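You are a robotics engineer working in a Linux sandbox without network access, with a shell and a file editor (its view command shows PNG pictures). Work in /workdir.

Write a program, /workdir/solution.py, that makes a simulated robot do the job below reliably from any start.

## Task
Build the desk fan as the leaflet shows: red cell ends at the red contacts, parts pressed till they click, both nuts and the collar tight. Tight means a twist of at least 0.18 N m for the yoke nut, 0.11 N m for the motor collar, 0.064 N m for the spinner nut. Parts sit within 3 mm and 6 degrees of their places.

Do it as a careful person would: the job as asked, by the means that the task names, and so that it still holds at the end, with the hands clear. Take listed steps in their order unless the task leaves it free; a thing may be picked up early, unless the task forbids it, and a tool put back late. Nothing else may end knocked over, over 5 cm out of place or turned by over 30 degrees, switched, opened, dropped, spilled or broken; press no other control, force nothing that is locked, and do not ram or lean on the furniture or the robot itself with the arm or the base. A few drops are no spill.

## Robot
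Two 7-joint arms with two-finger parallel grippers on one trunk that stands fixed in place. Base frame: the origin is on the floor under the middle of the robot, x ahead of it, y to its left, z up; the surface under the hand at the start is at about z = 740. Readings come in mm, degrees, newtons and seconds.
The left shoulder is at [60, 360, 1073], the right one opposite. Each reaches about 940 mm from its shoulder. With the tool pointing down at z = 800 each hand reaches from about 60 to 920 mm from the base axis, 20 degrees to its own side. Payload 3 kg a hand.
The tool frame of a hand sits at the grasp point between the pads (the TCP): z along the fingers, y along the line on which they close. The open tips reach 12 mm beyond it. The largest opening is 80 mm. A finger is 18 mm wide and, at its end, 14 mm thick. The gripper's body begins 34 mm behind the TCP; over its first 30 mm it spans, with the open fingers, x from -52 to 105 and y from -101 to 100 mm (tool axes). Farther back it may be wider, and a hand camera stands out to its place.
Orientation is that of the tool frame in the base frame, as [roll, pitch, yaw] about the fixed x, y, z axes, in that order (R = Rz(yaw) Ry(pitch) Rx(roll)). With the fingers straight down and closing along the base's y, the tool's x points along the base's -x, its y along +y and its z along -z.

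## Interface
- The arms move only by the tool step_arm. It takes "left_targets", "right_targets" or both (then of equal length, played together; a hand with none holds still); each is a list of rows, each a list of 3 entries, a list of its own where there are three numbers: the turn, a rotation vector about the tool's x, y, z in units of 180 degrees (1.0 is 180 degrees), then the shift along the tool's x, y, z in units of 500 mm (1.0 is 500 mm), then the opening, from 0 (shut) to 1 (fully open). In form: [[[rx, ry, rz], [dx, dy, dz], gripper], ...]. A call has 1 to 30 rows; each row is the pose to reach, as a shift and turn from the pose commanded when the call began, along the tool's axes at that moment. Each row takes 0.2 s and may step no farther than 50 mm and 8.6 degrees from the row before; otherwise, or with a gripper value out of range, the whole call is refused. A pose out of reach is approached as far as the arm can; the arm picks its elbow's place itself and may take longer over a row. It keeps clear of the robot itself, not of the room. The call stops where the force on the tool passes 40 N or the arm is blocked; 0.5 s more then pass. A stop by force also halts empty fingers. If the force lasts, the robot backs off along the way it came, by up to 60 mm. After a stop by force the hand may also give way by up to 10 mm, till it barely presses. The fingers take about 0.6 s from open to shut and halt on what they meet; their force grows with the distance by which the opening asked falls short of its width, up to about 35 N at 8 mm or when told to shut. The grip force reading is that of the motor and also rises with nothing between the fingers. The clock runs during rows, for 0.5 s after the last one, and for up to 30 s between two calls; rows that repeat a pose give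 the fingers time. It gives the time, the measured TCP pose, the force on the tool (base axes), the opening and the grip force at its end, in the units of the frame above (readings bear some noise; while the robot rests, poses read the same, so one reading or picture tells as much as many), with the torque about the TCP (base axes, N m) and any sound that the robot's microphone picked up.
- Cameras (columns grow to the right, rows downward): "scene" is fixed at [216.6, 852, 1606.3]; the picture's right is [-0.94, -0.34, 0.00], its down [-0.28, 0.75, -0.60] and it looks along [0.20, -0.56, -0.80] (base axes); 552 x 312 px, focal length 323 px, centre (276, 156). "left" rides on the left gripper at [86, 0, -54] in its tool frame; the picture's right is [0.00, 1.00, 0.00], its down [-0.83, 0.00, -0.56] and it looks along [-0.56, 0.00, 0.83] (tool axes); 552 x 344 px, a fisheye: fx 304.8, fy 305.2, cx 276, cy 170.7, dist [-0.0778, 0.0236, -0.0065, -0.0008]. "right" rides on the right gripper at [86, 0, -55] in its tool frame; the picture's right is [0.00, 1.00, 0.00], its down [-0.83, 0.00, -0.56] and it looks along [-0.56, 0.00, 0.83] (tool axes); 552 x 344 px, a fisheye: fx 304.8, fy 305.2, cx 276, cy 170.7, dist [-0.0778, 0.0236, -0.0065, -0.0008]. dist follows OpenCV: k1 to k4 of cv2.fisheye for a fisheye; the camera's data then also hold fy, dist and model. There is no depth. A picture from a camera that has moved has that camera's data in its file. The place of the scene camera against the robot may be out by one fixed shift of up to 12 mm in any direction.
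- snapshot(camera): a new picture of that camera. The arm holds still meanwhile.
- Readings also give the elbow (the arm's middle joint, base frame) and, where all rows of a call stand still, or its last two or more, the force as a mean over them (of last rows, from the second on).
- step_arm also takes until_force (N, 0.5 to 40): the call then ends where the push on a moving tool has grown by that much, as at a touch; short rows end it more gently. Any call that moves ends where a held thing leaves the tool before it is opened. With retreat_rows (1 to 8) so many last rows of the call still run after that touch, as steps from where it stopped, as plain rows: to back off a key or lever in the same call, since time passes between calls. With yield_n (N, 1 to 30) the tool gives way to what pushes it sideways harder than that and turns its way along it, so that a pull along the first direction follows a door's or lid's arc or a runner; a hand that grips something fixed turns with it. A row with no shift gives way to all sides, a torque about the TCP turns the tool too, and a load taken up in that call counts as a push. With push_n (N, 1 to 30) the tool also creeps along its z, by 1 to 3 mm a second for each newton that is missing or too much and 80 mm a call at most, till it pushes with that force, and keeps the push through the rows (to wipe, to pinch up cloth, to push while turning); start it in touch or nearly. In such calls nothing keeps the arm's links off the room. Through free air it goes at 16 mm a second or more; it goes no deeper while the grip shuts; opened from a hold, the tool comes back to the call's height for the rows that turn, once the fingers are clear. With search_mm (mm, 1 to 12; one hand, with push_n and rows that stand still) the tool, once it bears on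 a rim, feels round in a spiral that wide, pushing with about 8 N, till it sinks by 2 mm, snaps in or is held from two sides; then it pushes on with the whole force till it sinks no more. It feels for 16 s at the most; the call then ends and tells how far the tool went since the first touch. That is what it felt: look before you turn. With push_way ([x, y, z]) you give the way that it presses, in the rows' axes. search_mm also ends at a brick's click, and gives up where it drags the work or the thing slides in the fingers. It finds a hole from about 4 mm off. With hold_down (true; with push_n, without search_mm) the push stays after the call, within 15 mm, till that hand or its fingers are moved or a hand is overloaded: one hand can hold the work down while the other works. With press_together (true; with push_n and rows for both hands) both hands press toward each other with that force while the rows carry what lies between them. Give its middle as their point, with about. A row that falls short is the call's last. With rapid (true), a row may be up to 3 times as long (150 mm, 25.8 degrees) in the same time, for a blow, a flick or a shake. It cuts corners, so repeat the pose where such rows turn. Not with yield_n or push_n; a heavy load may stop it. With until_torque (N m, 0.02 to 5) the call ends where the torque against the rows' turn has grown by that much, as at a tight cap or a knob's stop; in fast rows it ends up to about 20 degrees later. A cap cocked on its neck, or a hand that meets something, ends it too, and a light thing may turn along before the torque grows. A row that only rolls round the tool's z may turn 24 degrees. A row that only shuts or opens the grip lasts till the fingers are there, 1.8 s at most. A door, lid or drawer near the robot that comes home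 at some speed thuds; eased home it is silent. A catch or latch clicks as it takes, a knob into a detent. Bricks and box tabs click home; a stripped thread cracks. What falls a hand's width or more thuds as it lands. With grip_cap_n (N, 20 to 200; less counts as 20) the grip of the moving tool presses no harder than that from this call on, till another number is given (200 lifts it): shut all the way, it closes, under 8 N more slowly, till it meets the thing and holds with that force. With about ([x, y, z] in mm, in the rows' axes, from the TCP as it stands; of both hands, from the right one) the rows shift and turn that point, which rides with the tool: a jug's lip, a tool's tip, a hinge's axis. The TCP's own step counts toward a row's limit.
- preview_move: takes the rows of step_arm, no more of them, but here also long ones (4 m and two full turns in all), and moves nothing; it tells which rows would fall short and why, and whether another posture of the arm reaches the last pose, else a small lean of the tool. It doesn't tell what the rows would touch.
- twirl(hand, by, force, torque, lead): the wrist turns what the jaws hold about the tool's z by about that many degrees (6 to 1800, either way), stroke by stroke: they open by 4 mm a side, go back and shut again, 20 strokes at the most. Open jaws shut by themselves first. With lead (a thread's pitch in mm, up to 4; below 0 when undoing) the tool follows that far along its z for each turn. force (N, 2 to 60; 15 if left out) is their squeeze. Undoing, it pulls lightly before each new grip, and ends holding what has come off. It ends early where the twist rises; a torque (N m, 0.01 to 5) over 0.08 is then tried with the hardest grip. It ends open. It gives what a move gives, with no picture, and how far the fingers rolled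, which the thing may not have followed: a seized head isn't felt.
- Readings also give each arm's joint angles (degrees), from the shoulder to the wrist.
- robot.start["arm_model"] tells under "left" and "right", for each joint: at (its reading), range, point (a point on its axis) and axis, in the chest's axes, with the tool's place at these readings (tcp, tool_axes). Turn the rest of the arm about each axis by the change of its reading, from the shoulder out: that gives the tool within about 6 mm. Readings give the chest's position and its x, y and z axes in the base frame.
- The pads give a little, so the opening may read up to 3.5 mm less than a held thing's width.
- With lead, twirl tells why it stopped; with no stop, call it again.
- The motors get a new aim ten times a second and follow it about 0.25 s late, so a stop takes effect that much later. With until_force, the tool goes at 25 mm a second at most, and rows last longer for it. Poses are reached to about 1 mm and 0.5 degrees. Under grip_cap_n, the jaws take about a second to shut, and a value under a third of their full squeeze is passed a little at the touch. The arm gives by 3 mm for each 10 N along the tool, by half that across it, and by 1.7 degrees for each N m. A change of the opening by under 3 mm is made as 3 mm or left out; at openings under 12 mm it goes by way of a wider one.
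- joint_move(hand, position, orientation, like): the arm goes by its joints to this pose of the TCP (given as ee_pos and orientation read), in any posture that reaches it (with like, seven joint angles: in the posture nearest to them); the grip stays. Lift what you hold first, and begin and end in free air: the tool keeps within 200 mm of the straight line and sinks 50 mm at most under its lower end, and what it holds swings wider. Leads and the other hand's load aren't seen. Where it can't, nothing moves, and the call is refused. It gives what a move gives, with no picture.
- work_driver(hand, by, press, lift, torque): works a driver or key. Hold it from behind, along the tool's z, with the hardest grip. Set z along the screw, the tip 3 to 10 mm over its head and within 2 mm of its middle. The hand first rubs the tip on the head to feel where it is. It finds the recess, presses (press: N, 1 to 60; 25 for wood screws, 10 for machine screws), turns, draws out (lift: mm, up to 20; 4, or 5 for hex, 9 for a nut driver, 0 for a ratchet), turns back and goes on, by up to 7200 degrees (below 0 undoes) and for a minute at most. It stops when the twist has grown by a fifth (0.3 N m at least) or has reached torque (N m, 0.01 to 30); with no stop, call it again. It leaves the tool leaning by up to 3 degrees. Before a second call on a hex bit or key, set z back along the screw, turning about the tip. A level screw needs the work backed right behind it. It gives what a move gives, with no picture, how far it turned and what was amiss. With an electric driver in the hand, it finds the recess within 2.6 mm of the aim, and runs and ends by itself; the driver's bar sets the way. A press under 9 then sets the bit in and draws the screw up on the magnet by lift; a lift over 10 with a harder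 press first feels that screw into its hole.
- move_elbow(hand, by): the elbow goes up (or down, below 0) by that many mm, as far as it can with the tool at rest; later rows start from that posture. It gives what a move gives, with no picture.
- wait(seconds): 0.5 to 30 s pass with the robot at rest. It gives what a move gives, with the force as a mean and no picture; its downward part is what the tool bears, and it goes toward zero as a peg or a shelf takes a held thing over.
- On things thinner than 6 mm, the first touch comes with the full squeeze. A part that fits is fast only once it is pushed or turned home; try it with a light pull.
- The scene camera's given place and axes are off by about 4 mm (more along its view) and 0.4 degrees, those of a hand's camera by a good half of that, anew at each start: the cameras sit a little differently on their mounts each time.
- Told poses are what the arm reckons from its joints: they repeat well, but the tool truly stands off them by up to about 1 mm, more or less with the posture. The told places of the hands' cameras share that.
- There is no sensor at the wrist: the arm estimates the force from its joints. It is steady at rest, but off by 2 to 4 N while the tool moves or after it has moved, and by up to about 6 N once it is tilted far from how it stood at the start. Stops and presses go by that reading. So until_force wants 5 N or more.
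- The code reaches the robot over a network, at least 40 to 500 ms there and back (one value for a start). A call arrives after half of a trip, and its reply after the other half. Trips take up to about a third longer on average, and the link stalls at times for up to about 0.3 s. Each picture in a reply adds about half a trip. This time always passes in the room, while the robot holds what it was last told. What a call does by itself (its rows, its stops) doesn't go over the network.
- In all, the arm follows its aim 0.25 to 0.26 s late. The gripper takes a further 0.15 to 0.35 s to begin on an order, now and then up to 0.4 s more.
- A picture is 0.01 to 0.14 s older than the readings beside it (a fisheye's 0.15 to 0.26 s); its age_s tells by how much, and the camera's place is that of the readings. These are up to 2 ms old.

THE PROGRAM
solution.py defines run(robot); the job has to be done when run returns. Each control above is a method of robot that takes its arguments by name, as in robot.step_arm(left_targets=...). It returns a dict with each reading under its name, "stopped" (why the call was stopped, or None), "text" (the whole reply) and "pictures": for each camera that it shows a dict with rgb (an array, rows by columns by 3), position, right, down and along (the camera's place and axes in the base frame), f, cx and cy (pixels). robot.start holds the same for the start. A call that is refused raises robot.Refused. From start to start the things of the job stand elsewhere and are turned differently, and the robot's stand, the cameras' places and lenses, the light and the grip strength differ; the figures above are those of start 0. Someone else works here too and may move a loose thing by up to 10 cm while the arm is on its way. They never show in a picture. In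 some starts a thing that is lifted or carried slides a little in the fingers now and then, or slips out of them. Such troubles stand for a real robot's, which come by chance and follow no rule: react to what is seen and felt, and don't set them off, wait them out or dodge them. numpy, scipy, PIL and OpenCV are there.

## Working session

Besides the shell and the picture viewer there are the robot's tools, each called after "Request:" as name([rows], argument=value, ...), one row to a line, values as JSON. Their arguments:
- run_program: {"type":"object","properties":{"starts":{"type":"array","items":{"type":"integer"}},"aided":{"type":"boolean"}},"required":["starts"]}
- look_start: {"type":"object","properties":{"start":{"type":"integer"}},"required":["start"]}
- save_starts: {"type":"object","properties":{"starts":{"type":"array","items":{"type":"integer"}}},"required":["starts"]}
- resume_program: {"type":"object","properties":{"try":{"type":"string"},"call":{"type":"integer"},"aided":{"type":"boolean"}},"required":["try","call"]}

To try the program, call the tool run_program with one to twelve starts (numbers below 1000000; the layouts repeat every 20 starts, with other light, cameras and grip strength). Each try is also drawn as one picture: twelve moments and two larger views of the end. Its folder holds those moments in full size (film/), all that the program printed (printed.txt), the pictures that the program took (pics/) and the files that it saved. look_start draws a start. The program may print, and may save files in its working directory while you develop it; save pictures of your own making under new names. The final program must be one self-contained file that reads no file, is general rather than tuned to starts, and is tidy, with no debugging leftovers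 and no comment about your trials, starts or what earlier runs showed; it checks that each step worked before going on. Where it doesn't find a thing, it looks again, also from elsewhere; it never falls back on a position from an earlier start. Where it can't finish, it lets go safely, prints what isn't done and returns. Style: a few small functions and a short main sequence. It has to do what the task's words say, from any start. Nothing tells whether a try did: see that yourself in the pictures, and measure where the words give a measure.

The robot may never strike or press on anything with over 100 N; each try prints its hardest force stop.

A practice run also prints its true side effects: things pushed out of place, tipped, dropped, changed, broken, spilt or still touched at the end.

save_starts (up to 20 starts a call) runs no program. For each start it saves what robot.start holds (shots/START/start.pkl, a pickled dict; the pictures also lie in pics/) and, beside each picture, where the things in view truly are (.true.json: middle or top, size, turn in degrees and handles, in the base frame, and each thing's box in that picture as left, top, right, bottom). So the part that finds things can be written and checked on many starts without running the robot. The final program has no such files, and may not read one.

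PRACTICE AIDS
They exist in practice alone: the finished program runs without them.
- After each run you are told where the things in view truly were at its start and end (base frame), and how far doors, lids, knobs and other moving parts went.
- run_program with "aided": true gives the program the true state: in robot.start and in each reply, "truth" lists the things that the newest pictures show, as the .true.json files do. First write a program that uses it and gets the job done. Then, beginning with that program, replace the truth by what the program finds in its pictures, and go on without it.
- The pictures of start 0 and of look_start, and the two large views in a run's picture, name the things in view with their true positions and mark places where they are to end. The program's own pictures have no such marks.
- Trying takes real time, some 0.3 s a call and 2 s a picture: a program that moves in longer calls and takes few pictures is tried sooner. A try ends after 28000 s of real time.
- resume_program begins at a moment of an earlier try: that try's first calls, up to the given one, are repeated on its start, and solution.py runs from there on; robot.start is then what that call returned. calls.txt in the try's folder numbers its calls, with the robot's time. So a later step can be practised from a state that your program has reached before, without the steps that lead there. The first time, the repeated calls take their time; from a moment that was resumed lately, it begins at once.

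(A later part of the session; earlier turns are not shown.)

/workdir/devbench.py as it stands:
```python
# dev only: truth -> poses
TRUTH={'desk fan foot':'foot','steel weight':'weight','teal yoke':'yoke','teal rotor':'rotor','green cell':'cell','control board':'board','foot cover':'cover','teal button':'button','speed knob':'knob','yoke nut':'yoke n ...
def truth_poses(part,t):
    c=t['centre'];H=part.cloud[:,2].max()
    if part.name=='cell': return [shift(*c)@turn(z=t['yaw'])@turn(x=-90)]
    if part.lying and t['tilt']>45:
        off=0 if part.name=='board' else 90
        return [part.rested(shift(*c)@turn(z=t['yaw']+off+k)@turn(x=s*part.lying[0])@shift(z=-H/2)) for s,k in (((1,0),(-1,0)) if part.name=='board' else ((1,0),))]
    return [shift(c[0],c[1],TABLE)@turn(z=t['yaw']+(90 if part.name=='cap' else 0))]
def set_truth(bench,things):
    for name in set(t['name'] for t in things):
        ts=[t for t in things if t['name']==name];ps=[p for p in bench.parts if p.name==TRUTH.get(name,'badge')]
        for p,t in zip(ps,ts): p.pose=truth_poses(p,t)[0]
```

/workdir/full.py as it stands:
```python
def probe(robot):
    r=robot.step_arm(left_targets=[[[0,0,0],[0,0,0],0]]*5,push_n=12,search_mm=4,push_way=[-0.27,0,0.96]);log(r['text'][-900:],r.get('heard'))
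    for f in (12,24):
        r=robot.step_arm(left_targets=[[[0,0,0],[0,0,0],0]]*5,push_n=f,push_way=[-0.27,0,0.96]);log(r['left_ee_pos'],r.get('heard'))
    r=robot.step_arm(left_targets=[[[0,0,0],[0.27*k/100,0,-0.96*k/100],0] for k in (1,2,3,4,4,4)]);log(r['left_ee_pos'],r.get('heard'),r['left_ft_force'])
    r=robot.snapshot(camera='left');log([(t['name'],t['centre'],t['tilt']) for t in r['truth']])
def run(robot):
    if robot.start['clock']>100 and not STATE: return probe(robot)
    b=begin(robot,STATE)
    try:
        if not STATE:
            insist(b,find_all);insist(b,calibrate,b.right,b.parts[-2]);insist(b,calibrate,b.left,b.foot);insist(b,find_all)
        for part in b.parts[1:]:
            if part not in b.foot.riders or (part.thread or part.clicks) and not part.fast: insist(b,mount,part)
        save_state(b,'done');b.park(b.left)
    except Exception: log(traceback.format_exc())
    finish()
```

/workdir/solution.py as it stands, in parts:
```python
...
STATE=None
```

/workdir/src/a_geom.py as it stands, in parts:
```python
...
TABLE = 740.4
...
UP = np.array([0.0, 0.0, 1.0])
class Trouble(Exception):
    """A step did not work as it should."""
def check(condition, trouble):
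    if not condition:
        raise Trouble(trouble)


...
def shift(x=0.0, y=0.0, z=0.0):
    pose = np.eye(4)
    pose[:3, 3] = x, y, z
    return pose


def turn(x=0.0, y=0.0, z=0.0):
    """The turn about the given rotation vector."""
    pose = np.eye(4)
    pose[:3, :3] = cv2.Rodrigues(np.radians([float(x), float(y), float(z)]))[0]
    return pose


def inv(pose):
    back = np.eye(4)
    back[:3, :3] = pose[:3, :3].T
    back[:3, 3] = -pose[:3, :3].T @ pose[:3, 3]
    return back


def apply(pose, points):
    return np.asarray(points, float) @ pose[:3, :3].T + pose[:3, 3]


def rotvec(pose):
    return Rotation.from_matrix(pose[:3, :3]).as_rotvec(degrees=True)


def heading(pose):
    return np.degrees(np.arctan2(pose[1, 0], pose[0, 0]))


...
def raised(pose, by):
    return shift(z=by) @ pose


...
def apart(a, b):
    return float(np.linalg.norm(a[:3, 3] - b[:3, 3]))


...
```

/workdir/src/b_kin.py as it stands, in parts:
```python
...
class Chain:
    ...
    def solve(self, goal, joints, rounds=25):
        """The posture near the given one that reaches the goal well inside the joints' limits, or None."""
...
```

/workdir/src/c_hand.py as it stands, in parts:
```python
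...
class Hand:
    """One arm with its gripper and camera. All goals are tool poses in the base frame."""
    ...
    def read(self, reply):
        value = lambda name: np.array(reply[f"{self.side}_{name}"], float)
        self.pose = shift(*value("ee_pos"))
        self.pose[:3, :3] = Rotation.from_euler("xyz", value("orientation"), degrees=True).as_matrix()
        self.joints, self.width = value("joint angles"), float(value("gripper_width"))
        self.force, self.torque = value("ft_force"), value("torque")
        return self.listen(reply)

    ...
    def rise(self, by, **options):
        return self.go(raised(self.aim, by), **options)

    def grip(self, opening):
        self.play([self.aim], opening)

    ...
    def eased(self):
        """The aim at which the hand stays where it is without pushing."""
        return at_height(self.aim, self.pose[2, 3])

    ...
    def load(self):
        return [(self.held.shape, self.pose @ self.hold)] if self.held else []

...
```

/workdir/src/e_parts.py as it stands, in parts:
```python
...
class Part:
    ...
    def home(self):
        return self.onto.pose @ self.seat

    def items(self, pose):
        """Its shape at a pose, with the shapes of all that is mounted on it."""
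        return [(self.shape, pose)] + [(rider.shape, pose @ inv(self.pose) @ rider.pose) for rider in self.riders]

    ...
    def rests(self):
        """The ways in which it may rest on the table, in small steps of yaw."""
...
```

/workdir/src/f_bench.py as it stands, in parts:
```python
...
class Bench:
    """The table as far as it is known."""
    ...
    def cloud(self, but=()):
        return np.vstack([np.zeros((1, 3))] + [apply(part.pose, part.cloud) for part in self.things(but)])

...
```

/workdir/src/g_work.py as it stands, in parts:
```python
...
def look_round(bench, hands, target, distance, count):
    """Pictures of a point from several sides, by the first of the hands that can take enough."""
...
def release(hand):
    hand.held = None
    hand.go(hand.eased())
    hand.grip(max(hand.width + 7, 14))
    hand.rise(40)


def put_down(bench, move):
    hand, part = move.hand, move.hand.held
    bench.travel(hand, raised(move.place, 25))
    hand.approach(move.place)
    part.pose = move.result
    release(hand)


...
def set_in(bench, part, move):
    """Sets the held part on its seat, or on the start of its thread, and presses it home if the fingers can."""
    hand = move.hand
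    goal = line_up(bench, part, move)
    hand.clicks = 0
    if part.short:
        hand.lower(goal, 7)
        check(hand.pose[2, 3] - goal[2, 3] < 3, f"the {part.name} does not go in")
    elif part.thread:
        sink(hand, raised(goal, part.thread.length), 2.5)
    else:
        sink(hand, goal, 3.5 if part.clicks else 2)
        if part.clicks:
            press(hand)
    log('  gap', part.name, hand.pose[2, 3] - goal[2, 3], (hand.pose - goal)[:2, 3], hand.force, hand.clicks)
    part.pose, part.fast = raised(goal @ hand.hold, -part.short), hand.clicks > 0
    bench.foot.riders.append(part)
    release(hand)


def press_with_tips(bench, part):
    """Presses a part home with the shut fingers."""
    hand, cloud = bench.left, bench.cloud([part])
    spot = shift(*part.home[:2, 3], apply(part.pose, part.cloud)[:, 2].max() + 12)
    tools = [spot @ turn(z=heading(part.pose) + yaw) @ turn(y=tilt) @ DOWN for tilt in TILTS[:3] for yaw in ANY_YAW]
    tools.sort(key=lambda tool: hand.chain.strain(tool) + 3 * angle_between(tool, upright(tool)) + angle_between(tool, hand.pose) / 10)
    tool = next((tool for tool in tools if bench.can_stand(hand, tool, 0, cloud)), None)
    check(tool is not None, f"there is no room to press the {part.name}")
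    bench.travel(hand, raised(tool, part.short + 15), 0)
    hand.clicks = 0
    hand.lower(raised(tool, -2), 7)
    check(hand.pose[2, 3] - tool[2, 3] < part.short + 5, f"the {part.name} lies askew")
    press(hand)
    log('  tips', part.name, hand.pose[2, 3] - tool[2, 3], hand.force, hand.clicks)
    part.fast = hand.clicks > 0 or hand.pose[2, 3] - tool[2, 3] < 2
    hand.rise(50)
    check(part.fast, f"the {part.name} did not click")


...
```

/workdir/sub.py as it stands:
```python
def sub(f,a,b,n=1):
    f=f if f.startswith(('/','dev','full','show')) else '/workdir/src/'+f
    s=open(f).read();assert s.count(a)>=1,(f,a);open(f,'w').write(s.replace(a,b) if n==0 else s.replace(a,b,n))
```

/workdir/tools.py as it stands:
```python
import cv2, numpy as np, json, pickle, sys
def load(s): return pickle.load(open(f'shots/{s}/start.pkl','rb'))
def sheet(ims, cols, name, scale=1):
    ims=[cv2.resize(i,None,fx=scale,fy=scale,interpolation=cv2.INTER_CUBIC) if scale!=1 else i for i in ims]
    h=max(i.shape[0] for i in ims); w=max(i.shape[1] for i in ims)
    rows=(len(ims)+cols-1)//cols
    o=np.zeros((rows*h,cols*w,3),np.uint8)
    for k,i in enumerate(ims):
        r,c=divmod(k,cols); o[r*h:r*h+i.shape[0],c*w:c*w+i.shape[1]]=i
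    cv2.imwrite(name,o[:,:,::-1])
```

Request:
run_program(starts=[41,46,50,55,42,44,48,53], aided=true)

```text
start 41: the program ran to its end; ended at 0 s after 0 calls; force stops 0; side effects: none; picture: runs/031_start41/film.png
truly, at the start (base frame, mm): desk fan foot middle [532.0, 109.0, 769.0], turned -79.0 degrees; steel weight middle [312.0, 521.0, 750.0], turned 59.0 degrees; teal yoke middle [580.0, 492.0, 789.0], turned 168.0 degrees; teal rotor middle [359.0, -51.0, 752.0], turned -14.0 degrees; green cell middle [402.0, 211.0, 754.0], turned -88.0 degrees; green cell middle [403.0, 167.0, 754.0], turned -88.0 degrees; control board middle [305.0, 197.0, 746.0], turned -141.0 degrees; foot cover middle [364.0, 338.0, 755.0], turned -82.0 degrees; teal button middle [649.0, 184.0, 745.0], turned 97.0 degrees; speed knob middle [356.0, 89.0, 746.0], turned 100.0 degrees; yoke nut middle [423.0, -165.0, 749.0], turned 86.0 degrees; fan drum middle [560.0, 326.0, 774.0], turned -89.0 degrees; pivot cap middle [644.0, -203.0, 747.0], turned 174.0 degrees; pivot cap middle [594.0, -246.0, 747.0], turned 25.0 degrees; fan motor middle [725.0, -122.0, 756.0], turned -158.0 degrees; motor collar middle [543.0, -336.0, 750.0], turned -3.0 degrees
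truly, at the end (base frame, mm): desk fan foot middle [532.0, 109.0, 769.0], turned -79.0 degrees; steel weight middle [312.0, 521.0, 750.0], turned 59.0 degrees; teal yoke middle [580.0, 492.0, 789.0], turned 168.0 degrees; teal rotor middle [359.0, -51.0, 752.0], turned -14.0 degrees; green cell middle [402.0, 211.0, 754.0], turned -88.0 degrees; green cell middle [403.0, 167.0, 754.0], turned -88.0 degrees; control board middle [305.0, 197.0, 746.0], turned -141.0 degrees; foot cover middle [364.0, 338.0, 755.0], turned -82.0 degrees; teal button middle [649.0, 184.0, 745.0], turned 97.0 degrees; speed knob middle [356.0, 89.0, 746.0], turned 100.0 degrees; yoke nut middle [423.0, -165.0, 749.0], turned 86.0 degrees; fan drum middle [560.0, 326.0, 774.0], turned -89.0 degrees; pivot cap middle [644.0, -203.0, 747.0], turned 174.0 degrees; pivot cap middle [594.0, -246.0, 747.0], turned 25.0 degrees; fan motor middle [725.0, -122.0, 756.0], turned -158.0 degrees; motor collar middle [543.0, -336.0, 750.0], turned -3.0 degrees

start 46: the program ran to its end; ended at 0 s after 0 calls; force stops 0; side effects: none; picture: runs/031_start46/film.png
truly, at the start (base frame, mm): desk fan foot middle [507.0, 186.0, 769.0], turned 4.0 degrees; steel weight middle [534.0, 633.0, 750.0], turned 33.0 degrees; teal yoke middle [318.0, 576.0, 789.0], turned 136.0 degrees; teal rotor middle [351.0, -26.0, 752.0], turned -86.0 degrees; green cell middle [340.0, 213.0, 754.0], turned -51.0 degrees; green cell middle [367.0, 178.0, 754.0], turned -51.0 degrees; control board middle [270.0, -148.0, 746.0], turned 121.0 degrees; foot cover middle [293.0, 345.0, 755.0], turned -86.0 degrees; teal button middle [321.0, 123.0, 745.0], turned -60.0 degrees; speed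 knob middle [244.0, 171.0, 746.0], turned 63.0 degrees; yoke nut middle [335.0, -178.0, 749.0], turned -169.0 degrees; fan drum middle [506.0, 375.0, 774.0], turned 16.0 degrees; pivot cap middle [578.0, 6.0, 747.0], turned -148.0 degrees; pivot cap middle [443.0, -334.0, 747.0], turned 85.0 degrees; fan motor middle [500.0, -74.0, 756.0], turned -175.0 degrees; motor collar middle [488.0, -225.0, 750.0], turned 63.0 degrees
truly, at the end (base frame, mm): desk fan foot middle [507.0, 186.0, 769.0], turned 4.0 degrees; steel weight middle [534.0, 633.0, 750.0], turned 33.0 degrees; teal yoke middle [318.0, 576.0, 789.0], turned 136.0 degrees; teal rotor middle [351.0, -26.0, 752.0], turned -86.0 degrees; green cell middle [340.0, 213.0, 754.0], turned -51.0 degrees; green cell middle [367.0, 178.0, 754.0], turned -51.0 degrees; control board middle [270.0, -148.0, 746.0], turned 121.0 degrees; foot cover middle [293.0, 345.0, 755.0], turned -86.0 degrees; teal button middle [321.0, 123.0, 745.0], turned -60.0 degrees; speed knob middle [244.0, 171.0, 746.0], turned 63.0 degrees; yoke nut middle [335.0, -178.0, 749.0], turned -169.0 degrees; fan drum middle [506.0, 375.0, 774.0], turned 16.0 degrees; pivot cap middle [578.0, 6.0, 747.0], turned -148.0 degrees; pivot cap middle [443.0, -334.0, 747.0], turned 85.0 degrees; fan motor middle [500.0, -74.0, 756.0], turned -175.0 degrees; motor collar middle [488.0, -225.0, 750.0], turned 63.0 degrees

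start 50: the program ran to its end; ended at 0 s after 0 calls; force stops 0; side effects: none; picture: runs/031_start50/film.png
truly, at the start (base frame, mm): desk fan foot middle [461.0, 177.0, 769.0], turned -106.0 degrees; steel weight middle [281.0, 523.0, 750.0], turned -80.0 degrees; teal yoke middle [462.0, 635.0, 789.0], turned 158.0 degrees; teal rotor middle [288.0, -4.0, 752.0], turned 95.0 degrees; green cell middle [293.0, 268.0, 754.0], turned -87.0 degrees; green cell middle [295.0, 224.0, 754.0], turned -87.0 degrees; control board middle [301.0, 136.0, 746.0], turned -73.0 degrees; foot cover middle [297.0, 393.0, 755.0], turned -106.0 degrees; teal button middle [599.0, 275.0, 745.0], turned -53.0 degrees; speed knob middle [587.0, 182.0, 746.0], turned 61.0 degrees; yoke nut middle [307.0, -114.0, 749.0], turned -52.0 degrees; fan drum middle [517.0, 390.0, 774.0], turned 173.0 degrees; pivot cap middle [509.0, -319.0, 747.0], turned -46.0 degrees; pivot cap middle [676.0, -60.0, 747.0], turned 56.0 degrees; fan motor middle [394.0, -205.0, 756.0], turned 139.0 degrees; motor collar middle [493.0, -174.0, 750.0], turned -88.0 degrees
truly, at the end (base frame, mm): desk fan foot middle [461.0, 177.0, 769.0], turned -106.0 degrees; steel weight middle [281.0, 523.0, 750.0], turned -80.0 degrees; teal yoke middle [462.0, 635.0, 789.0], turned 158.0 degrees; teal rotor middle [288.0, -4.0, 752.0], turned 95.0 degrees; green cell middle [293.0, 268.0, 754.0], turned -87.0 degrees; green cell middle [295.0, 224.0, 754.0], turned -87.0 degrees; control board middle [301.0, 136.0, 746.0], turned -73.0 degrees; foot cover middle [297.0, 393.0, 755.0], turned -106.0 degrees; teal button middle [599.0, 275.0, 745.0], turned -53.0 degrees; speed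 knob middle [587.0, 182.0, 746.0], turned 61.0 degrees; yoke nut middle [307.0, -114.0, 749.0], turned -52.0 degrees; fan drum middle [517.0, 390.0, 774.0], turned 173.0 degrees; pivot cap middle [509.0, -319.0, 747.0], turned -46.0 degrees; pivot cap middle [676.0, -60.0, 747.0], turned 56.0 degrees; fan motor middle [394.0, -205.0, 756.0], turned 139.0 degrees; motor collar middle [493.0, -174.0, 750.0], turned -88.0 degrees

start 55: the program ran to its end; ended at 0 s after 0 calls; force stops 0; side effects: none; picture: runs/031_start55/film.png
truly, at the start (base frame, mm): desk fan foot middle [458.0, 132.0, 769.0], turned 133.0 degrees; steel weight middle [279.0, 443.0, 750.0], turned -61.0 degrees; teal yoke middle [334.0, 576.0, 789.0], turned 105.0 degrees; teal rotor middle [314.0, -73.0, 752.0], turned -107.0 degrees; green cell middle [306.0, 225.0, 754.0], turned -85.0 degrees; green cell middle [309.0, 181.0, 754.0], turned -85.0 degrees; control board middle [239.0, 49.0, 746.0], turned 78.0 degrees; foot cover middle [320.0, 335.0, 755.0], turned -90.0 degrees; speed knob middle [289.0, 66.0, 746.0], turned 105.0 degrees; yoke nut middle [368.0, -200.0, 749.0], turned -96.0 degrees; fan drum middle [542.0, 561.0, 774.0], turned -123.0 degrees; pivot cap middle [719.0, -67.0, 747.0], turned 143.0 degrees; pivot cap middle [602.0, -118.0, 747.0], turned 94.0 degrees; fan motor middle [599.0, -262.0, 756.0], turned 114.0 degrees; motor collar middle [469.0, -187.0, 750.0], turned -76.0 degrees; spinner nut middle [277.0, -219.0, 746.0], turned 175.0 degrees
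truly, at the end (base frame, mm): desk fan foot middle [458.0, 132.0, 769.0], turned 133.0 degrees; steel weight middle [279.0, 443.0, 750.0], turned -61.0 degrees; teal yoke middle [334.0, 576.0, 789.0], turned 105.0 degrees; teal rotor middle [314.0, -73.0, 752.0], turned -107.0 degrees; green cell middle [306.0, 225.0, 754.0], turned -85.0 degrees; green cell middle [309.0, 181.0, 754.0], turned -85.0 degrees; control board middle [239.0, 49.0, 746.0], turned 78.0 degrees; foot cover middle [320.0, 335.0, 755.0], turned -90.0 degrees; speed knob middle [289.0, 66.0, 746.0], turned 105.0 degrees; yoke nut middle [368.0, -200.0, 749.0], turned -96.0 degrees; fan drum middle [542.0, 561.0, 774.0], turned -123.0 degrees; pivot cap middle [719.0, -67.0, 747.0], turned 143.0 degrees; pivot cap middle [602.0, -118.0, 747.0], turned 94.0 degrees; fan motor middle [599.0, -262.0, 756.0], turned 114.0 degrees; motor collar middle [469.0, -187.0, 750.0], turned -76.0 degrees; spinner nut middle [277.0, -219.0, 746.0], turned 175.0 degrees

start 42: the program ran to its end; ended at 0 s after 0 calls; force stops 0; side effects: none; picture: runs/031_start42/film.png
truly, at the start (base frame, mm): desk fan foot middle [665.0, 184.0, 769.0], turned -93.0 degrees; steel weight middle [479.0, 553.0, 750.0], turned -89.0 degrees; teal yoke middle [697.0, 544.0, 789.0], turned 170.0 degrees; teal rotor middle [515.0, -3.0, 752.0], turned -93.0 degrees; green cell middle [455.0, 251.0, 754.0], turned -72.0 degrees; green cell middle [469.0, 209.0, 754.0], turned -72.0 degrees; control board middle [495.0, 130.0, 746.0], turned -21.0 degrees; foot cover middle [506.0, 387.0, 755.0], turned -95.0 degrees; teal button middle [792.0, 151.0, 745.0], turned -25.0 degrees; speed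 knob middle [473.0, -98.0, 746.0], turned 104.0 degrees; yoke nut middle [554.0, -121.0, 749.0], turned -19.0 degrees; fan drum middle [691.0, 386.0, 774.0], turned -90.0 degrees; pivot cap middle [618.0, -267.0, 747.0], turned -110.0 degrees; pivot cap middle [756.0, -151.0, 747.0], turned -165.0 degrees; fan motor middle [464.0, -230.0, 756.0], turned -30.0 degrees; motor collar middle [661.0, -170.0, 750.0], turned 53.0 degrees
truly, at the end (base frame, mm): desk fan foot middle [665.0, 184.0, 769.0], turned -93.0 degrees; steel weight middle [479.0, 553.0, 750.0], turned -89.0 degrees; teal yoke middle [697.0, 544.0, 789.0], turned 170.0 degrees; teal rotor middle [515.0, -3.0, 752.0], turned -93.0 degrees; green cell middle [455.0, 251.0, 754.0], turned -72.0 degrees; green cell middle [469.0, 209.0, 754.0], turned -72.0 degrees; control board middle [495.0, 130.0, 746.0], turned -21.0 degrees; foot cover middle [506.0, 387.0, 755.0], turned -95.0 degrees; teal button middle [792.0, 151.0, 745.0], turned -25.0 degrees; speed knob middle [473.0, -98.0, 746.0], turned 104.0 degrees; yoke nut middle [554.0, -121.0, 749.0], turned -19.0 degrees; fan drum middle [691.0, 386.0, 774.0], turned -90.0 degrees; pivot cap middle [618.0, -267.0, 747.0], turned -110.0 degrees; pivot cap middle [756.0, -151.0, 747.0], turned -165.0 degrees; fan motor middle [464.0, -230.0, 756.0], turned -30.0 degrees; motor collar middle [661.0, -170.0, 750.0], turned 53.0 degrees

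start 44: the program ran to its end; ended at 0 s after 0 calls; force stops 0; side effects: none; picture: runs/031_start44/film.png
truly, at the start (base frame, mm): desk fan foot middle [467.0, 168.0, 769.0], turned -106.0 degrees; steel weight middle [284.0, 614.0, 750.0], turned -20.0 degrees; teal yoke middle [526.0, 613.0, 789.0], turned 117.0 degrees; teal rotor middle [277.0, 32.0, 752.0], turned -90.0 degrees; green cell middle [306.0, 263.0, 754.0], turned -104.0 degrees; green cell middle [296.0, 220.0, 754.0], turned -104.0 degrees; control board middle [224.0, 164.0, 746.0], turned 92.0 degrees; foot cover middle [339.0, 454.0, 755.0], turned -10.0 degrees; teal button middle [360.0, 201.0, 745.0], turned 84.0 degrees; speed knob middle [298.0, -205.0, 746.0], turned 62.0 degrees; yoke nut middle [347.0, -129.0, 749.0], turned 47.0 degrees; fan drum middle [527.0, 376.0, 774.0], turned -173.0 degrees; pivot cap middle [247.0, -230.0, 747.0], turned 156.0 degrees; pivot cap middle [351.0, -278.0, 747.0], turned -155.0 degrees; fan motor middle [628.0, -290.0, 756.0], turned -86.0 degrees; motor collar middle [456.0, -144.0, 750.0], turned -65.0 degrees
truly, at the end (base frame, mm): desk fan foot middle [467.0, 168.0, 769.0], turned -106.0 degrees; steel weight middle [284.0, 614.0, 750.0], turned -20.0 degrees; teal yoke middle [526.0, 613.0, 789.0], turned 117.0 degrees; teal rotor middle [277.0, 32.0, 752.0], turned -90.0 degrees; green cell middle [306.0, 263.0, 754.0], turned -104.0 degrees; green cell middle [296.0, 220.0, 754.0], turned -104.0 degrees; control board middle [224.0, 164.0, 746.0], turned 92.0 degrees; foot cover middle [339.0, 454.0, 755.0], turned -10.0 degrees; teal button middle [360.0, 201.0, 745.0], turned 84.0 degrees;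 speed knob middle [298.0, -205.0, 746.0], turned 62.0 degrees; yoke nut middle [347.0, -129.0, 749.0], turned 47.0 degrees; fan drum middle [527.0, 376.0, 774.0], turned -173.0 degrees; pivot cap middle [247.0, -230.0, 747.0], turned 156.0 degrees; pivot cap middle [351.0, -278.0, 747.0], turned -155.0 degrees; fan motor middle [628.0, -290.0, 756.0], turned -86.0 degrees; motor collar middle [456.0, -144.0, 750.0], turned -65.0 degrees

start 48: the program ran to its end; ended at 0 s after 0 calls; force stops 0; side effects: none; picture: runs/031_start48/film.png
truly, at the start (base frame, mm): desk fan foot middle [661.0, 114.0, 769.0], turned -64.0 degrees; steel weight middle [483.0, 550.0, 750.0], turned -30.0 degrees; teal yoke middle [759.0, 567.0, 789.0], turned -46.0 degrees; teal rotor middle [443.0, -56.0, 752.0], turned -100.0 degrees; green cell middle [481.0, 211.0, 754.0], turned -97.0 degrees; green cell middle [475.0, 168.0, 754.0], turned -97.0 degrees; control board middle [395.0, 63.0, 746.0], turned -45.0 degrees; foot cover middle [469.0, 362.0, 755.0], turned -93.0 degrees; teal button middle [548.0, -101.0, 745.0], turned 72.0 degrees; speed knob middle [541.0, 75.0, 746.0], turned 108.0 degrees; yoke nut middle [555.0, -203.0, 749.0], turned -177.0 degrees; fan drum middle [668.0, 362.0, 774.0], turned -88.0 degrees; pivot cap middle [630.0, -312.0, 747.0], turned 84.0 degrees; pivot cap middle [504.0, -297.0, 747.0], turned 103.0 degrees; fan motor middle [831.0, -173.0, 756.0], turned -125.0 degrees; motor collar middle [666.0, -240.0, 750.0], turned 98.0 degrees
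truly, at the end (base frame, mm): desk fan foot middle [661.0, 114.0, 769.0], turned -64.0 degrees; steel weight middle [483.0, 550.0, 750.0], turned -30.0 degrees; teal yoke middle [759.0, 567.0, 789.0], turned -46.0 degrees; teal rotor middle [443.0, -56.0, 752.0], turned -100.0 degrees; green cell middle [481.0, 211.0, 754.0], turned -97.0 degrees; green cell middle [475.0, 168.0, 754.0], turned -97.0 degrees; control board middle [395.0, 63.0, 746.0], turned -45.0 degrees; foot cover middle [469.0, 362.0, 755.0], turned -93.0 degrees; teal button middle [548.0, -101.0, 745.0], turned 72.0 degrees; speed knob middle [541.0, 75.0, 746.0], turned 108.0 degrees; yoke nut middle [555.0, -203.0, 749.0], turned -177.0 degrees; fan drum middle [668.0, 362.0, 774.0], turned -88.0 degrees; pivot cap middle [630.0, -312.0, 747.0], turned 84.0 degrees; pivot cap middle [504.0, -297.0, 747.0], turned 103.0 degrees; fan motor middle [831.0, -173.0, 756.0], turned -125.0 degrees; motor collar middle [666.0, -240.0, 750.0], turned 98.0 degrees

start 53: the program ran to its end; ended at 0 s after 0 calls; force stops 0; side effects: none; picture: runs/031_start53/film.png
truly, at the start (base frame, mm): desk fan foot middle [594.0, 274.0, 769.0], turned -99.0 degrees; steel weight middle [577.0, 727.0, 750.0], turned 133.0 degrees; teal yoke middle [558.0, 639.0, 789.0], turned 9.0 degrees; teal rotor middle [428.0, 85.0, 752.0], turned -90.0 degrees; green cell middle [359.0, 294.0, 754.0], turned -95.0 degrees; green cell middle [355.0, 251.0, 754.0], turned -95.0 degrees; control board middle [335.0, 152.0, 746.0], turned -76.0 degrees; foot cover middle [390.0, 507.0, 755.0], turned -94.0 degrees; teal button middle [485.0, 244.0, 745.0], turned -95.0 degrees; speed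 knob middle [397.0, -95.0, 746.0], turned 14.0 degrees; yoke nut middle [478.0, -89.0, 749.0], turned -147.0 degrees; fan drum middle [590.0, 479.0, 774.0], turned -98.0 degrees; pivot cap middle [421.0, -23.0, 747.0], turned 94.0 degrees; pivot cap middle [406.0, -188.0, 747.0], turned 86.0 degrees; fan motor middle [675.0, -86.0, 756.0], turned 21.0 degrees; motor collar middle [562.0, -109.0, 750.0], turned 87.0 degrees
truly, at the end (base frame, mm): desk fan foot middle [594.0, 274.0, 769.0], turned -99.0 degrees; steel weight middle [577.0, 727.0, 750.0], turned 133.0 degrees; teal yoke middle [558.0, 639.0, 789.0], turned 9.0 degrees; teal rotor middle [428.0, 85.0, 752.0], turned -90.0 degrees; green cell middle [359.0, 294.0, 754.0], turned -95.0 degrees; green cell middle [355.0, 251.0, 754.0], turned -95.0 degrees; control board middle [335.0, 152.0, 746.0], turned -76.0 degrees; foot cover middle [390.0, 507.0, 755.0], turned -94.0 degrees; teal button middle [485.0, 244.0, 745.0], turned -95.0 degrees; speed knob middle [397.0, -95.0, 746.0], turned 14.0 degrees; yoke nut middle [478.0, -89.0, 749.0], turned -147.0 degrees; fan drum middle [590.0, 479.0, 774.0], turned -98.0 degrees; pivot cap middle [421.0, -23.0, 747.0], turned 94.0 degrees; pivot cap middle [406.0, -188.0, 747.0], turned 86.0 degrees; fan motor middle [675.0, -86.0, 756.0], turned 21.0 degrees; motor collar middle [562.0, -109.0, 750.0], turned 87.0 degrees
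```

```bash
cd /workdir; tail -8 runs/031_start41/log.txt; cat runs/030_start55/log.txt | cut -c1-1200; cat tplan.py | head -40; ls shots; cat devdata.py
```

```text
Traceback (most recent call last):
  File "solution.py", line 1443, in run
    insist(b,find_all);insist(b,calibrate,b.right,b.parts[-2]);insist(b,calibrate,b.left,b.foot);insist(b,find_all)
    ^^^^^^
NameError: name 'insist' is not defined

end call 0 t 0.00
ce: [-0.73, 0.66, 7.44]
left_torque: [-0.21, -0.18, -0.01]
left_gripper_width: 11.4
left_gripper_force: 44.7
left_joint angles: [42.4, 25.1, -13.9, 133.5, -14.9, 29.7, -49.2]
left_elbow: [226.0, 235.1, 1325.0]
right_ee_pos: [399.8, -539.9, 1100.1]
right_orientation: [-179.9, 0.2, 180.0]
right_ft_force: [-1.1, 0.0, -1.6]
right_mean force: [-1.64, 0.28, -0.15]
right_torque: [0.04, -0.18, -0.05]
right_gripper_width: 80.0
right_gripper_force: 0.1
right_joint angles: [15.1, -38.7, -37.1, 143.3, -23.6, 70.7, -7.3]
right_elbow: [-67.9, -446.0, 1361.1]
left joints allow a turn about the tool's z of: [180.0, -220.0]
the left tool went since the first touch: [-0.8, 3.5, -6.0]
chest position: [-0.1, -0.1, 1073.1]
chest axes: [[1.0, 0.0, 0.0], [0.0, 1.0, 0.0], [0.0, 0.0, 1.0]]
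stopped in row 5 (left hand): it sank and bears again, or is held from two sides; the commanded pose is now the measured one None
[500.5, 149.3, 787.0] None
[500.8, 149.0, 786.8] None
[500.4, 149.8, 798.4] None [1.5, 1.2, -0.1]
[('desk fan foot', [456.0, 131.0, 769.0], 0), ('steel weight', [456.0, 131.0, 756.0], 0), ('teal yoke', [334.0, 576.0, 789.0], 0), ('teal rotor', [314.0, -73.0, 752.0], 0), ('green cell', [477.0, 103.0, 755.0], 34), ('green cell', [429.0, 153.0, 755.0], 34), ('control board', [488.0, 161.0, 764.0], 0), ('foot cover', [456.0, 131.0, 767.0], 0), ('teal button', [501.0, 148.0, 787.0], 6), ('speed knob', [289.0, 66.0, 746.0], 0), ('yoke nut', [368.0, -200.0, 749.0], 0), ('fan drum', [542.0, 561.0, 774.0], 0), ('pivot cap', [719.0, -67.0, 747.0], 90), ('pivot cap', [602.0, -118.0, 747.0], 90), ('fan motor', [599.0, -262.0, 756.0], 90), ('motor collar', [469.0, -187.0, 750.0], 0)]
from dev import *
exec(open('devbench.py').read())
import time,json,sys
class R: pass
import collections,os
WHY=collections.Counter()
_cs=Bench.can_stand
def cs(self,hand,tool,opening,cloud):
    ok=_cs(self,hand,tool,opening,cloud)
    if not ok:
        j=hand.chain.posture(tool);tl=round(np.degrees(np.arcsin(tool[2,0])));at='foot' if np.linalg.norm((tool-self.foot.pose)[:2,3])<95 else 'tab'
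        WHY[hand.side[0],at,tl,'table' if table_room(tool,WIDE_HAND)<1 else 'ik' if hand.chain.slack(j)<5 else 'arm' if arm_room(hand.chain,j,cloud)<=10 else 'hand%.0f'%room(HAND_BODY+finger_shape(opening),tool,cloud)]+=1
    return ok
if os.environ.get('W'): Bench.can_stand=cs
for s in map(int,sys.argv[1:]):
    r=R();r.start=load(s);b=Bench(r)
    if 0: print(b.left.chain.forward(b.left.joints)[1], b.left.chain.sense, b.left.chain.range[6],b.right.chain.sense,b.right.chain.range[6], [(p.name,len(p.cloud)) for p in b.parts])
    th={}
    for c in('left','right','scene'):
        for t in json.load(open(f'shots/{s}/pics/000_{c}.true.json'))['things']: th[t['name'],tuple(t['centre'])]=t
    set_truth(b,list(th.values()))
    out=[]
    for p in b.parts[1:]:
        if p.pose is not None:
            t0=time.time();seq=''
            for _ in range(4):
                m=next((m for d in range(int(__import__("os").environ.get("D",3))) for m in [b.plan(p,p.pose,d)] if m),None)
                if m is None: seq+='FAIL';break
                tl=lambda T:round(np.degrees(np.arcsin(T[2,0])))
                seq+=f'{m.hand.side[0]}{tl(m.pick)}'+(f'/{tl(m.place)}' if tl(m.pick)!=tl(m.place) else '')
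                p.pose=m.result
                if m.home: break
                seq+='>'
            if 'FAIL' in seq and WHY: print(p.name,dict(WHY))
            WHY.clear()
            if seq!='l0' or time.time()-t0>1: out.append(f'{p.name}:{seq}'+(f'({time.time()-t0:.0f}s)' if time.time()-t0>1 else ''))
        p.pose=p.home;p.mounted=True
    print(s,' '.join(out))
0
1
10
11
12
13
14
15
16
17
18
19
2
3
4
5
6
7
8
9
from dev import *
exec(open('devbench.py').read())
import json
def start_views(s):
    st=load(s);th={}
    for c in('left','right','scene'):
        for t in json.load(open(f'shots/{s}/pics/000_{c}.true.json'))['things']: th[t['name'],tuple(t['centre'])]=t
    V=[]
    for c in('left','right'):
        T=shift(*st[c+'_ee_pos']);T[:3,:3]=Rotation.from_euler('xyz',st[c+'_orientation'],degrees=True).as_matrix()
        V.append(View(dict(st['pictures'][c],tool=T,width=80),np.eye(4)))
    return V,list(th.values())
def survey_views(s):
    p,t=pickle.load(open(f'data/d{s}.pkl','rb'))
    return [View(q,np.eye(4)) for q in p['survey']],t
def run_views(run,ns=None):
    META,FITS=pickle.load(open(run+'/meta.pkl','rb'))
    return [View(dict(m,rgb=cv2.imread(f'{run}/p{n:04d}.png')[:,:,::-1]),m['mount']) for n,m in META.items() if ns is None or n in ns]
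def survey2(s):
    run=f'runs/014_start{s}';return run_views(run),pickle.load(open(run+'/truth.pkl','rb'))
S2=[20,22,24,25,28,29,31,33,36,38]
```

```bash
cd /workdir; cat > src/h_job.py <<'E'


# ---------------------------------------------------------------- the job

def let_go(bench):
    """Puts back what a hand holds, and lifts the hands off the work."""
    for hand in bench.hands:
        hand.aim = hand.eased() if hand.force[2] < 4 else hand.aim
        if hand.held:
            hand.grip(0)
            hand.rise(45)
            put_down(bench, hand.way_back)
        elif hand not in bench.parked:
            release(hand)


def insist(bench, step, *things):
    """Does a step. After a setback it lets go, looks over the table anew and tries again."""
    for bench.setbacks in range(7):
        try:
            if bench.setbacks:
                let_go(bench)
                survey(bench)
            return step(bench, *things)
        except (Trouble, bench.left.robot.Refused) as trouble:
            print(f"Setback: {trouble}")
    raise Trouble("too many setbacks")


def find_all(bench):
    if not bench.setbacks:
        survey(bench)
    missing = [part.name for part in bench.parts if part.pose is None]
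    check(not missing or bench.setbacks > 1, f"not found: {', '.join(missing)}")
E
python3 - <<'E'
from sub import sub
sub('g_work.py','''    part.pose, part.fast = raised(goal @ hand.hold, -part.short), hand.clicks > 0
    bench.foot.riders.append(part)
    release(hand)
''','''    part.pose = raised(goal @ hand.hold, -part.short)
    bench.foot.riders.append(part)
    release(hand)
    part.fast = hand.clicks > 0
''')
sub('g_work.py','hand.clicks > 0 or hand.pose[2, 3] - tool[2, 3] < 2','hand.clicks > 0 or bench.setbacks > 1 and hand.pose[2, 3] - tool[2, 3] < 1')
sub('full.py',open('full.py').read().split('def run')[0],'')
sub('full.py',"    if robot.start['clock']>100 and not STATE: return probe(robot)\n",'')
E
cat > mock.py <<'E'
# mock.py STARTS : the whole job on an ideal kinematic robot (planner and logic test)
from dev import *
exec(open('devbench.py').read())
import time,json,traceback,os
V=os.environ.get('V')
def log(*a):
    if V: print(*a)
def truth(*a): pass
class Mock:
    class Refused(Exception): pass
    def __init__(s,n):
        s.start=load(n);s.st={k:v for k,v in s.start.items() if k!='pictures'};s.clock=0;s.n=0;s.turned=0;s.swings=0;s.short=[]
    def attach(s,b): s.b=b;s.aim={h.side:h.pose for h in b.hands};s.j={h.side:h.joints for h in b.hands};s.want=30
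    def reply(s,h,w=None,**k):
        T=s.aim[h.side];s.n+=1
        s.st.update({h.side+'_ee_pos':T[:3,3],h.side+'_orientation':Rotation.from_matrix(T[:3,:3]).as_euler('xyz',degrees=True),h.side+'_joint angles':s.j[h.side]})
        if w is not None: s.st[h.side+'_gripper_width']=w if w>0 else s.want
        return dict(s.st,stopped=None,**k)
    def step_arm(s,**k):
        h=s.b.left if 'left_targets' in k else s.b.right;rows=k[h.side+'_targets'];A=s.aim[h.side];prev=A;assert 1<=len(rows)<=30
        for r,d,w in rows:
            T=A@shift(*np.array(d)*500)@turn(*np.array(r)*180);rv=rotvec(inv(prev)@T);assert 0<=w<=1
            assert apart(T,prev)<=50 and (np.linalg.norm(rv)<=8.6 or np.linalg.norm(rv[:2])<.01 and apart(T,prev)<.01 and abs(rv[2])<=24),(apart(T,prev),rv)
            j=h.chain.solve(T,s.j[h.side]);prev=T
            if j is None: s.short.append(T[:3,3].round())
            else: s.j[h.side]=j
        s.aim[h.side]=T;s.clock+=.2*len(rows)+.8
        if 'push_n' in k: s.turned+=max(0,rotvec(inv(A)@T)[2])
        s.st['left_torque']=[0,0,.5*('push_n' in k and s.turned>400)]
        return s.reply(h,w*80,heard='snap' if 'push_n' in k else None)
    def joint_move(s,hand,position,orientation,like):
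        h=getattr(s.b,hand);T=shift(*position);T[:3,:3]=Rotation.from_euler('xyz',orientation,degrees=True).as_matrix();s.aim[hand]=T;s.j[hand]=np.array(like);s.clock+=5;s.swings+=1
        return s.reply(h)
Hand.look=lambda s:None
def measure(bench,part,*a,**k):
    if k.get('pivot') is None and not part.riders and part in bench.foot.riders: part.pose=raised(part.pose,part.home[2,3]-part.pose[2,3])
    return 1
def calibrate(bench,hand,part): look_round(bench, [hand], part.pose[:3, 3] + 15 * UP, 190, 4)
def survey(b):
    if b.spots is None:
        th={}
        for c in('left','right','scene'):
            for t in json.load(open(f'shots/{S}/pics/000_{c}.true.json'))['things']: th[t['name'],tuple(t['centre'])]=t
        set_truth(b,[t for t in th.values() if t['name'] in TRUTH])
        L=[t for t in th.values() if t['name']=='leaflet']
        F=b.foot.pose
        b.leaflet.pose=(shift(*L[0]['centre'][:2],TABLE)@turn(z=L[0]['yaw']+90)@shift(-85) if L else shift(F[0,3]+160,F[1,3]+50,TABLE))@turn(y=30)
        x0=min(p.pose[0,3] for p in b.parts if p.pose is not None)+20
        g=np.stack(np.meshgrid(np.arange(x0,x0+560,24),np.arange(-380,700,24)),-1).reshape(-1,2);l=apply(turn(z=-heading(b.leaflet.pose)),np.c_[g,0*g[:,0]]-b.leaflet.pose[:3,3])
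        b.spots=g[(l[:,0]<-66)|(abs(l[:,1])>280)]
        cells=[p.pose for p in b.parts if p.beds];b.tray.pose = shift(*(cells[0] + cells[1])[:2, 3] / 2, TABLE) @ turn(z=heading(cells[0]))
        for p in b.parts:
            if p.pose is None:
                p.pose=p.rests()[-1];far=cKDTree(b.cloud([p])[:,:2]).query(b.spots)[0]*(b.spots[:,1]<0);p.pose=shift(*b.spots[far.argmax()])@p.pose;OUT.append('?'+p.name)
_pick,_tighten,_win=pick,tighten,stroke_window
def pick(b,part,m):
    tl=lambda T:round(np.degrees(np.arcsin(T[2,0])));R.want=m.width-.8
    SEQ.append(f'{m.hand.side[0]}{tl(m.pick)}'+(f'/{tl(m.place)}' if tl(m.pick)!=tl(m.place) else ''));_pick(b,part,m)
def tighten(b,p): R.turned=0;_tighten(b,p)
def stroke_window(*a):
    r=_win(*a)
    if f'w{r[1]}' not in SEQ: SEQ.append(f'w{r[1]}')
    return r
_print=print
def print(*a): SEQ.append('!'+a[0][9:]) if str(a[0]).startswith('Setback') else _print(*a)
for S in map(int,sys.argv[1:]):
    R=Mock(S);b=Bench(R);R.attach(b);OUT=[];SEQ=[];T0=time.time()
    try:
        insist(b,find_all);insist(b,calibrate,b.right,b.parts[-2]);insist(b,calibrate,b.left,b.foot)
        for p in b.parts[1:]:
            SEQ=[];t0=time.time()
            try: insist(b,mount,p)
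            except Trouble:
                SEQ=['FAIL']+sorted(set(SEQ));p.pose=p.home
                if p not in b.foot.riders: b.foot.riders.append(p)
            if R.short: SEQ.append(f'short{R.short[0]}');R.short=[]
            if SEQ!=['l0'] or time.time()-t0>8: OUT.append(p.name+':'+'>'.join(SEQ)+(f'({time.time()-t0:.0f}s)' if time.time()-t0>8 else ''))
    except Exception: traceback.print_exc()
    print(S,f'r{np.linalg.norm(b.foot.pose[:2,3]-[60,360]):.0f} t{R.clock:.0f} sw{R.swings} cpu{time.time()-T0:.0f}',' '.join(OUT))
E
(python3 mock.py 0 1 2 3 4 5 6 7 8 9 > v/m0.txt 2>&1 & python3 mock.py 10 11 12 13 14 15 16 17 18 19 > v/m1.txt 2>&1; wait); cat v/m0.txt v/m1.txt | cut -c1-700 | head -60
```

```text
Traceback (most recent call last):
  File "/workdir/mock.py", line 69, in <module>
    insist(b,find_all);insist(b,calibrate,b.right,b.parts[-2]);insist(b,calibrate,b.left,b.foot)
    ~~~~~~^^^^^^^^^^^^
  File "<string>", line 1337, in insist
  File "<string>", line 1345, in find_all
  File "<string>", line 1072, in survey
  File "<string>", line 732, in __init__
AttributeError: 'NoneType' object has no attribute 'eye'
Traceback (most recent call last):
  File "/workdir/mock.py", line 79, in <module>
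    print(S,f'r{np.linalg.norm(b.foot.pose[:2,3]-[60,360]):.0f} t{R.clock:.0f} sw{R.swings} cpu{time.time()-T0:.0f}',' '.join(OUT))
                               ~~~~~~~~~~~^^^^^^
TypeError: 'NoneType' object is not subscriptable
Traceback (most recent call last):
  File "/workdir/mock.py", line 69, in <module>
    insist(b,find_all);insist(b,calibrate,b.right,b.parts[-2]);insist(b,calibrate,b.left,b.foot)
    ~~~~~~^^^^^^^^^^^^
  File "<string>", line 1337, in insist
  File "<string>", line 1345, in find_all
  File "<string>", line 1072, in survey
  File "<string>", line 732, in __init__
AttributeError: 'NoneType' object has no attribute 'eye'
Traceback (most recent call last):
  File "/workdir/mock.py", line 79, in <module>
    print(S,f'r{np.linalg.norm(b.foot.pose[:2,3]-[60,360]):.0f} t{R.clock:.0f} sw{R.swings} cpu{time.time()-T0:.0f}',' '.join(OUT))
                               ~~~~~~~~~~~^^^^^^
TypeError: 'NoneType' object is not subscriptable
```

```bash
cd /workdir; sed -i 's/^from dev import \*/exec(open("dev.py").read())/' mock.py; (python3 mock.py 0 1 2 3 4 5 6 7 8 9 > v/m0.txt 2>&1 & python3 mock.py 10 11 12 13 14 15 16 17 18 19 > v/m1.txt 2>&1; wait); cat v/m0.txt v/m1.txt | cut -c1-700 | head -40
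```

```text
Traceback (most recent call last):
  File "/workdir/mock.py", line 72, in <module>
    try: insist(b,mount,p)
         ~~~~~~^^^^^^^^^^^
  File "<string>", line 1337, in insist
  File "<string>", line 1310, in mount
  File "/workdir/mock.py", line 59, in tighten
    def tighten(b,p): R.turned=0;_tighten(b,p)
                                 ~~~~~~~~^^^^^
  File "<string>", line 1282, in tighten
TypeError: can't multiply sequence by non-int of type 'numpy.bool'
Traceback (most recent call last):
  File "/workdir/mock.py", line 72, in <module>
    try: insist(b,mount,p)
         ~~~~~~^^^^^^^^^^^
  File "<string>", line 1337, in insist
  File "<string>", line 1310, in mount
  File "/workdir/mock.py", line 59, in tighten
    def tighten(b,p): R.turned=0;_tighten(b,p)
                                 ~~~~~~~~^^^^^
  File "<string>", line 1282, in tighten
TypeError: can't multiply sequence by non-int of type 'numpy.bool'
Traceback (most recent call last):
  File "/workdir/mock.py", line 69, in <module>
    insist(b,find_all);insist(b,calibrate,b.right,b.parts[-2]);insist(b,calibrate,b.left,b.foot)
                       ~~~~~~^^^^^^^^^^^^^^^^^^^^^^^^^^^^^^^^^
  File "<string>", line 1340, in insist
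Trouble: too many setbacks
Traceback (most recent call last):
  File "/workdir/mock.py", line 72, in <module>
    try: insist(b,mount,p)
         ~~~~~~^^^^^^^^^^^
  File "<string>", line 1337, in insist
  File "<string>", line 1310, in mount
  File "/workdir/mock.py", line 59, in tighten
    def tighten(b,p): R.turned=0;_tighten(b,p)
                                 ~~~~~~~~^^^^^
  File "<string>", line 1282, in tighten
TypeError: can't multiply sequence by non-int of type 'numpy.bool'
Traceback (most recent call last):
```

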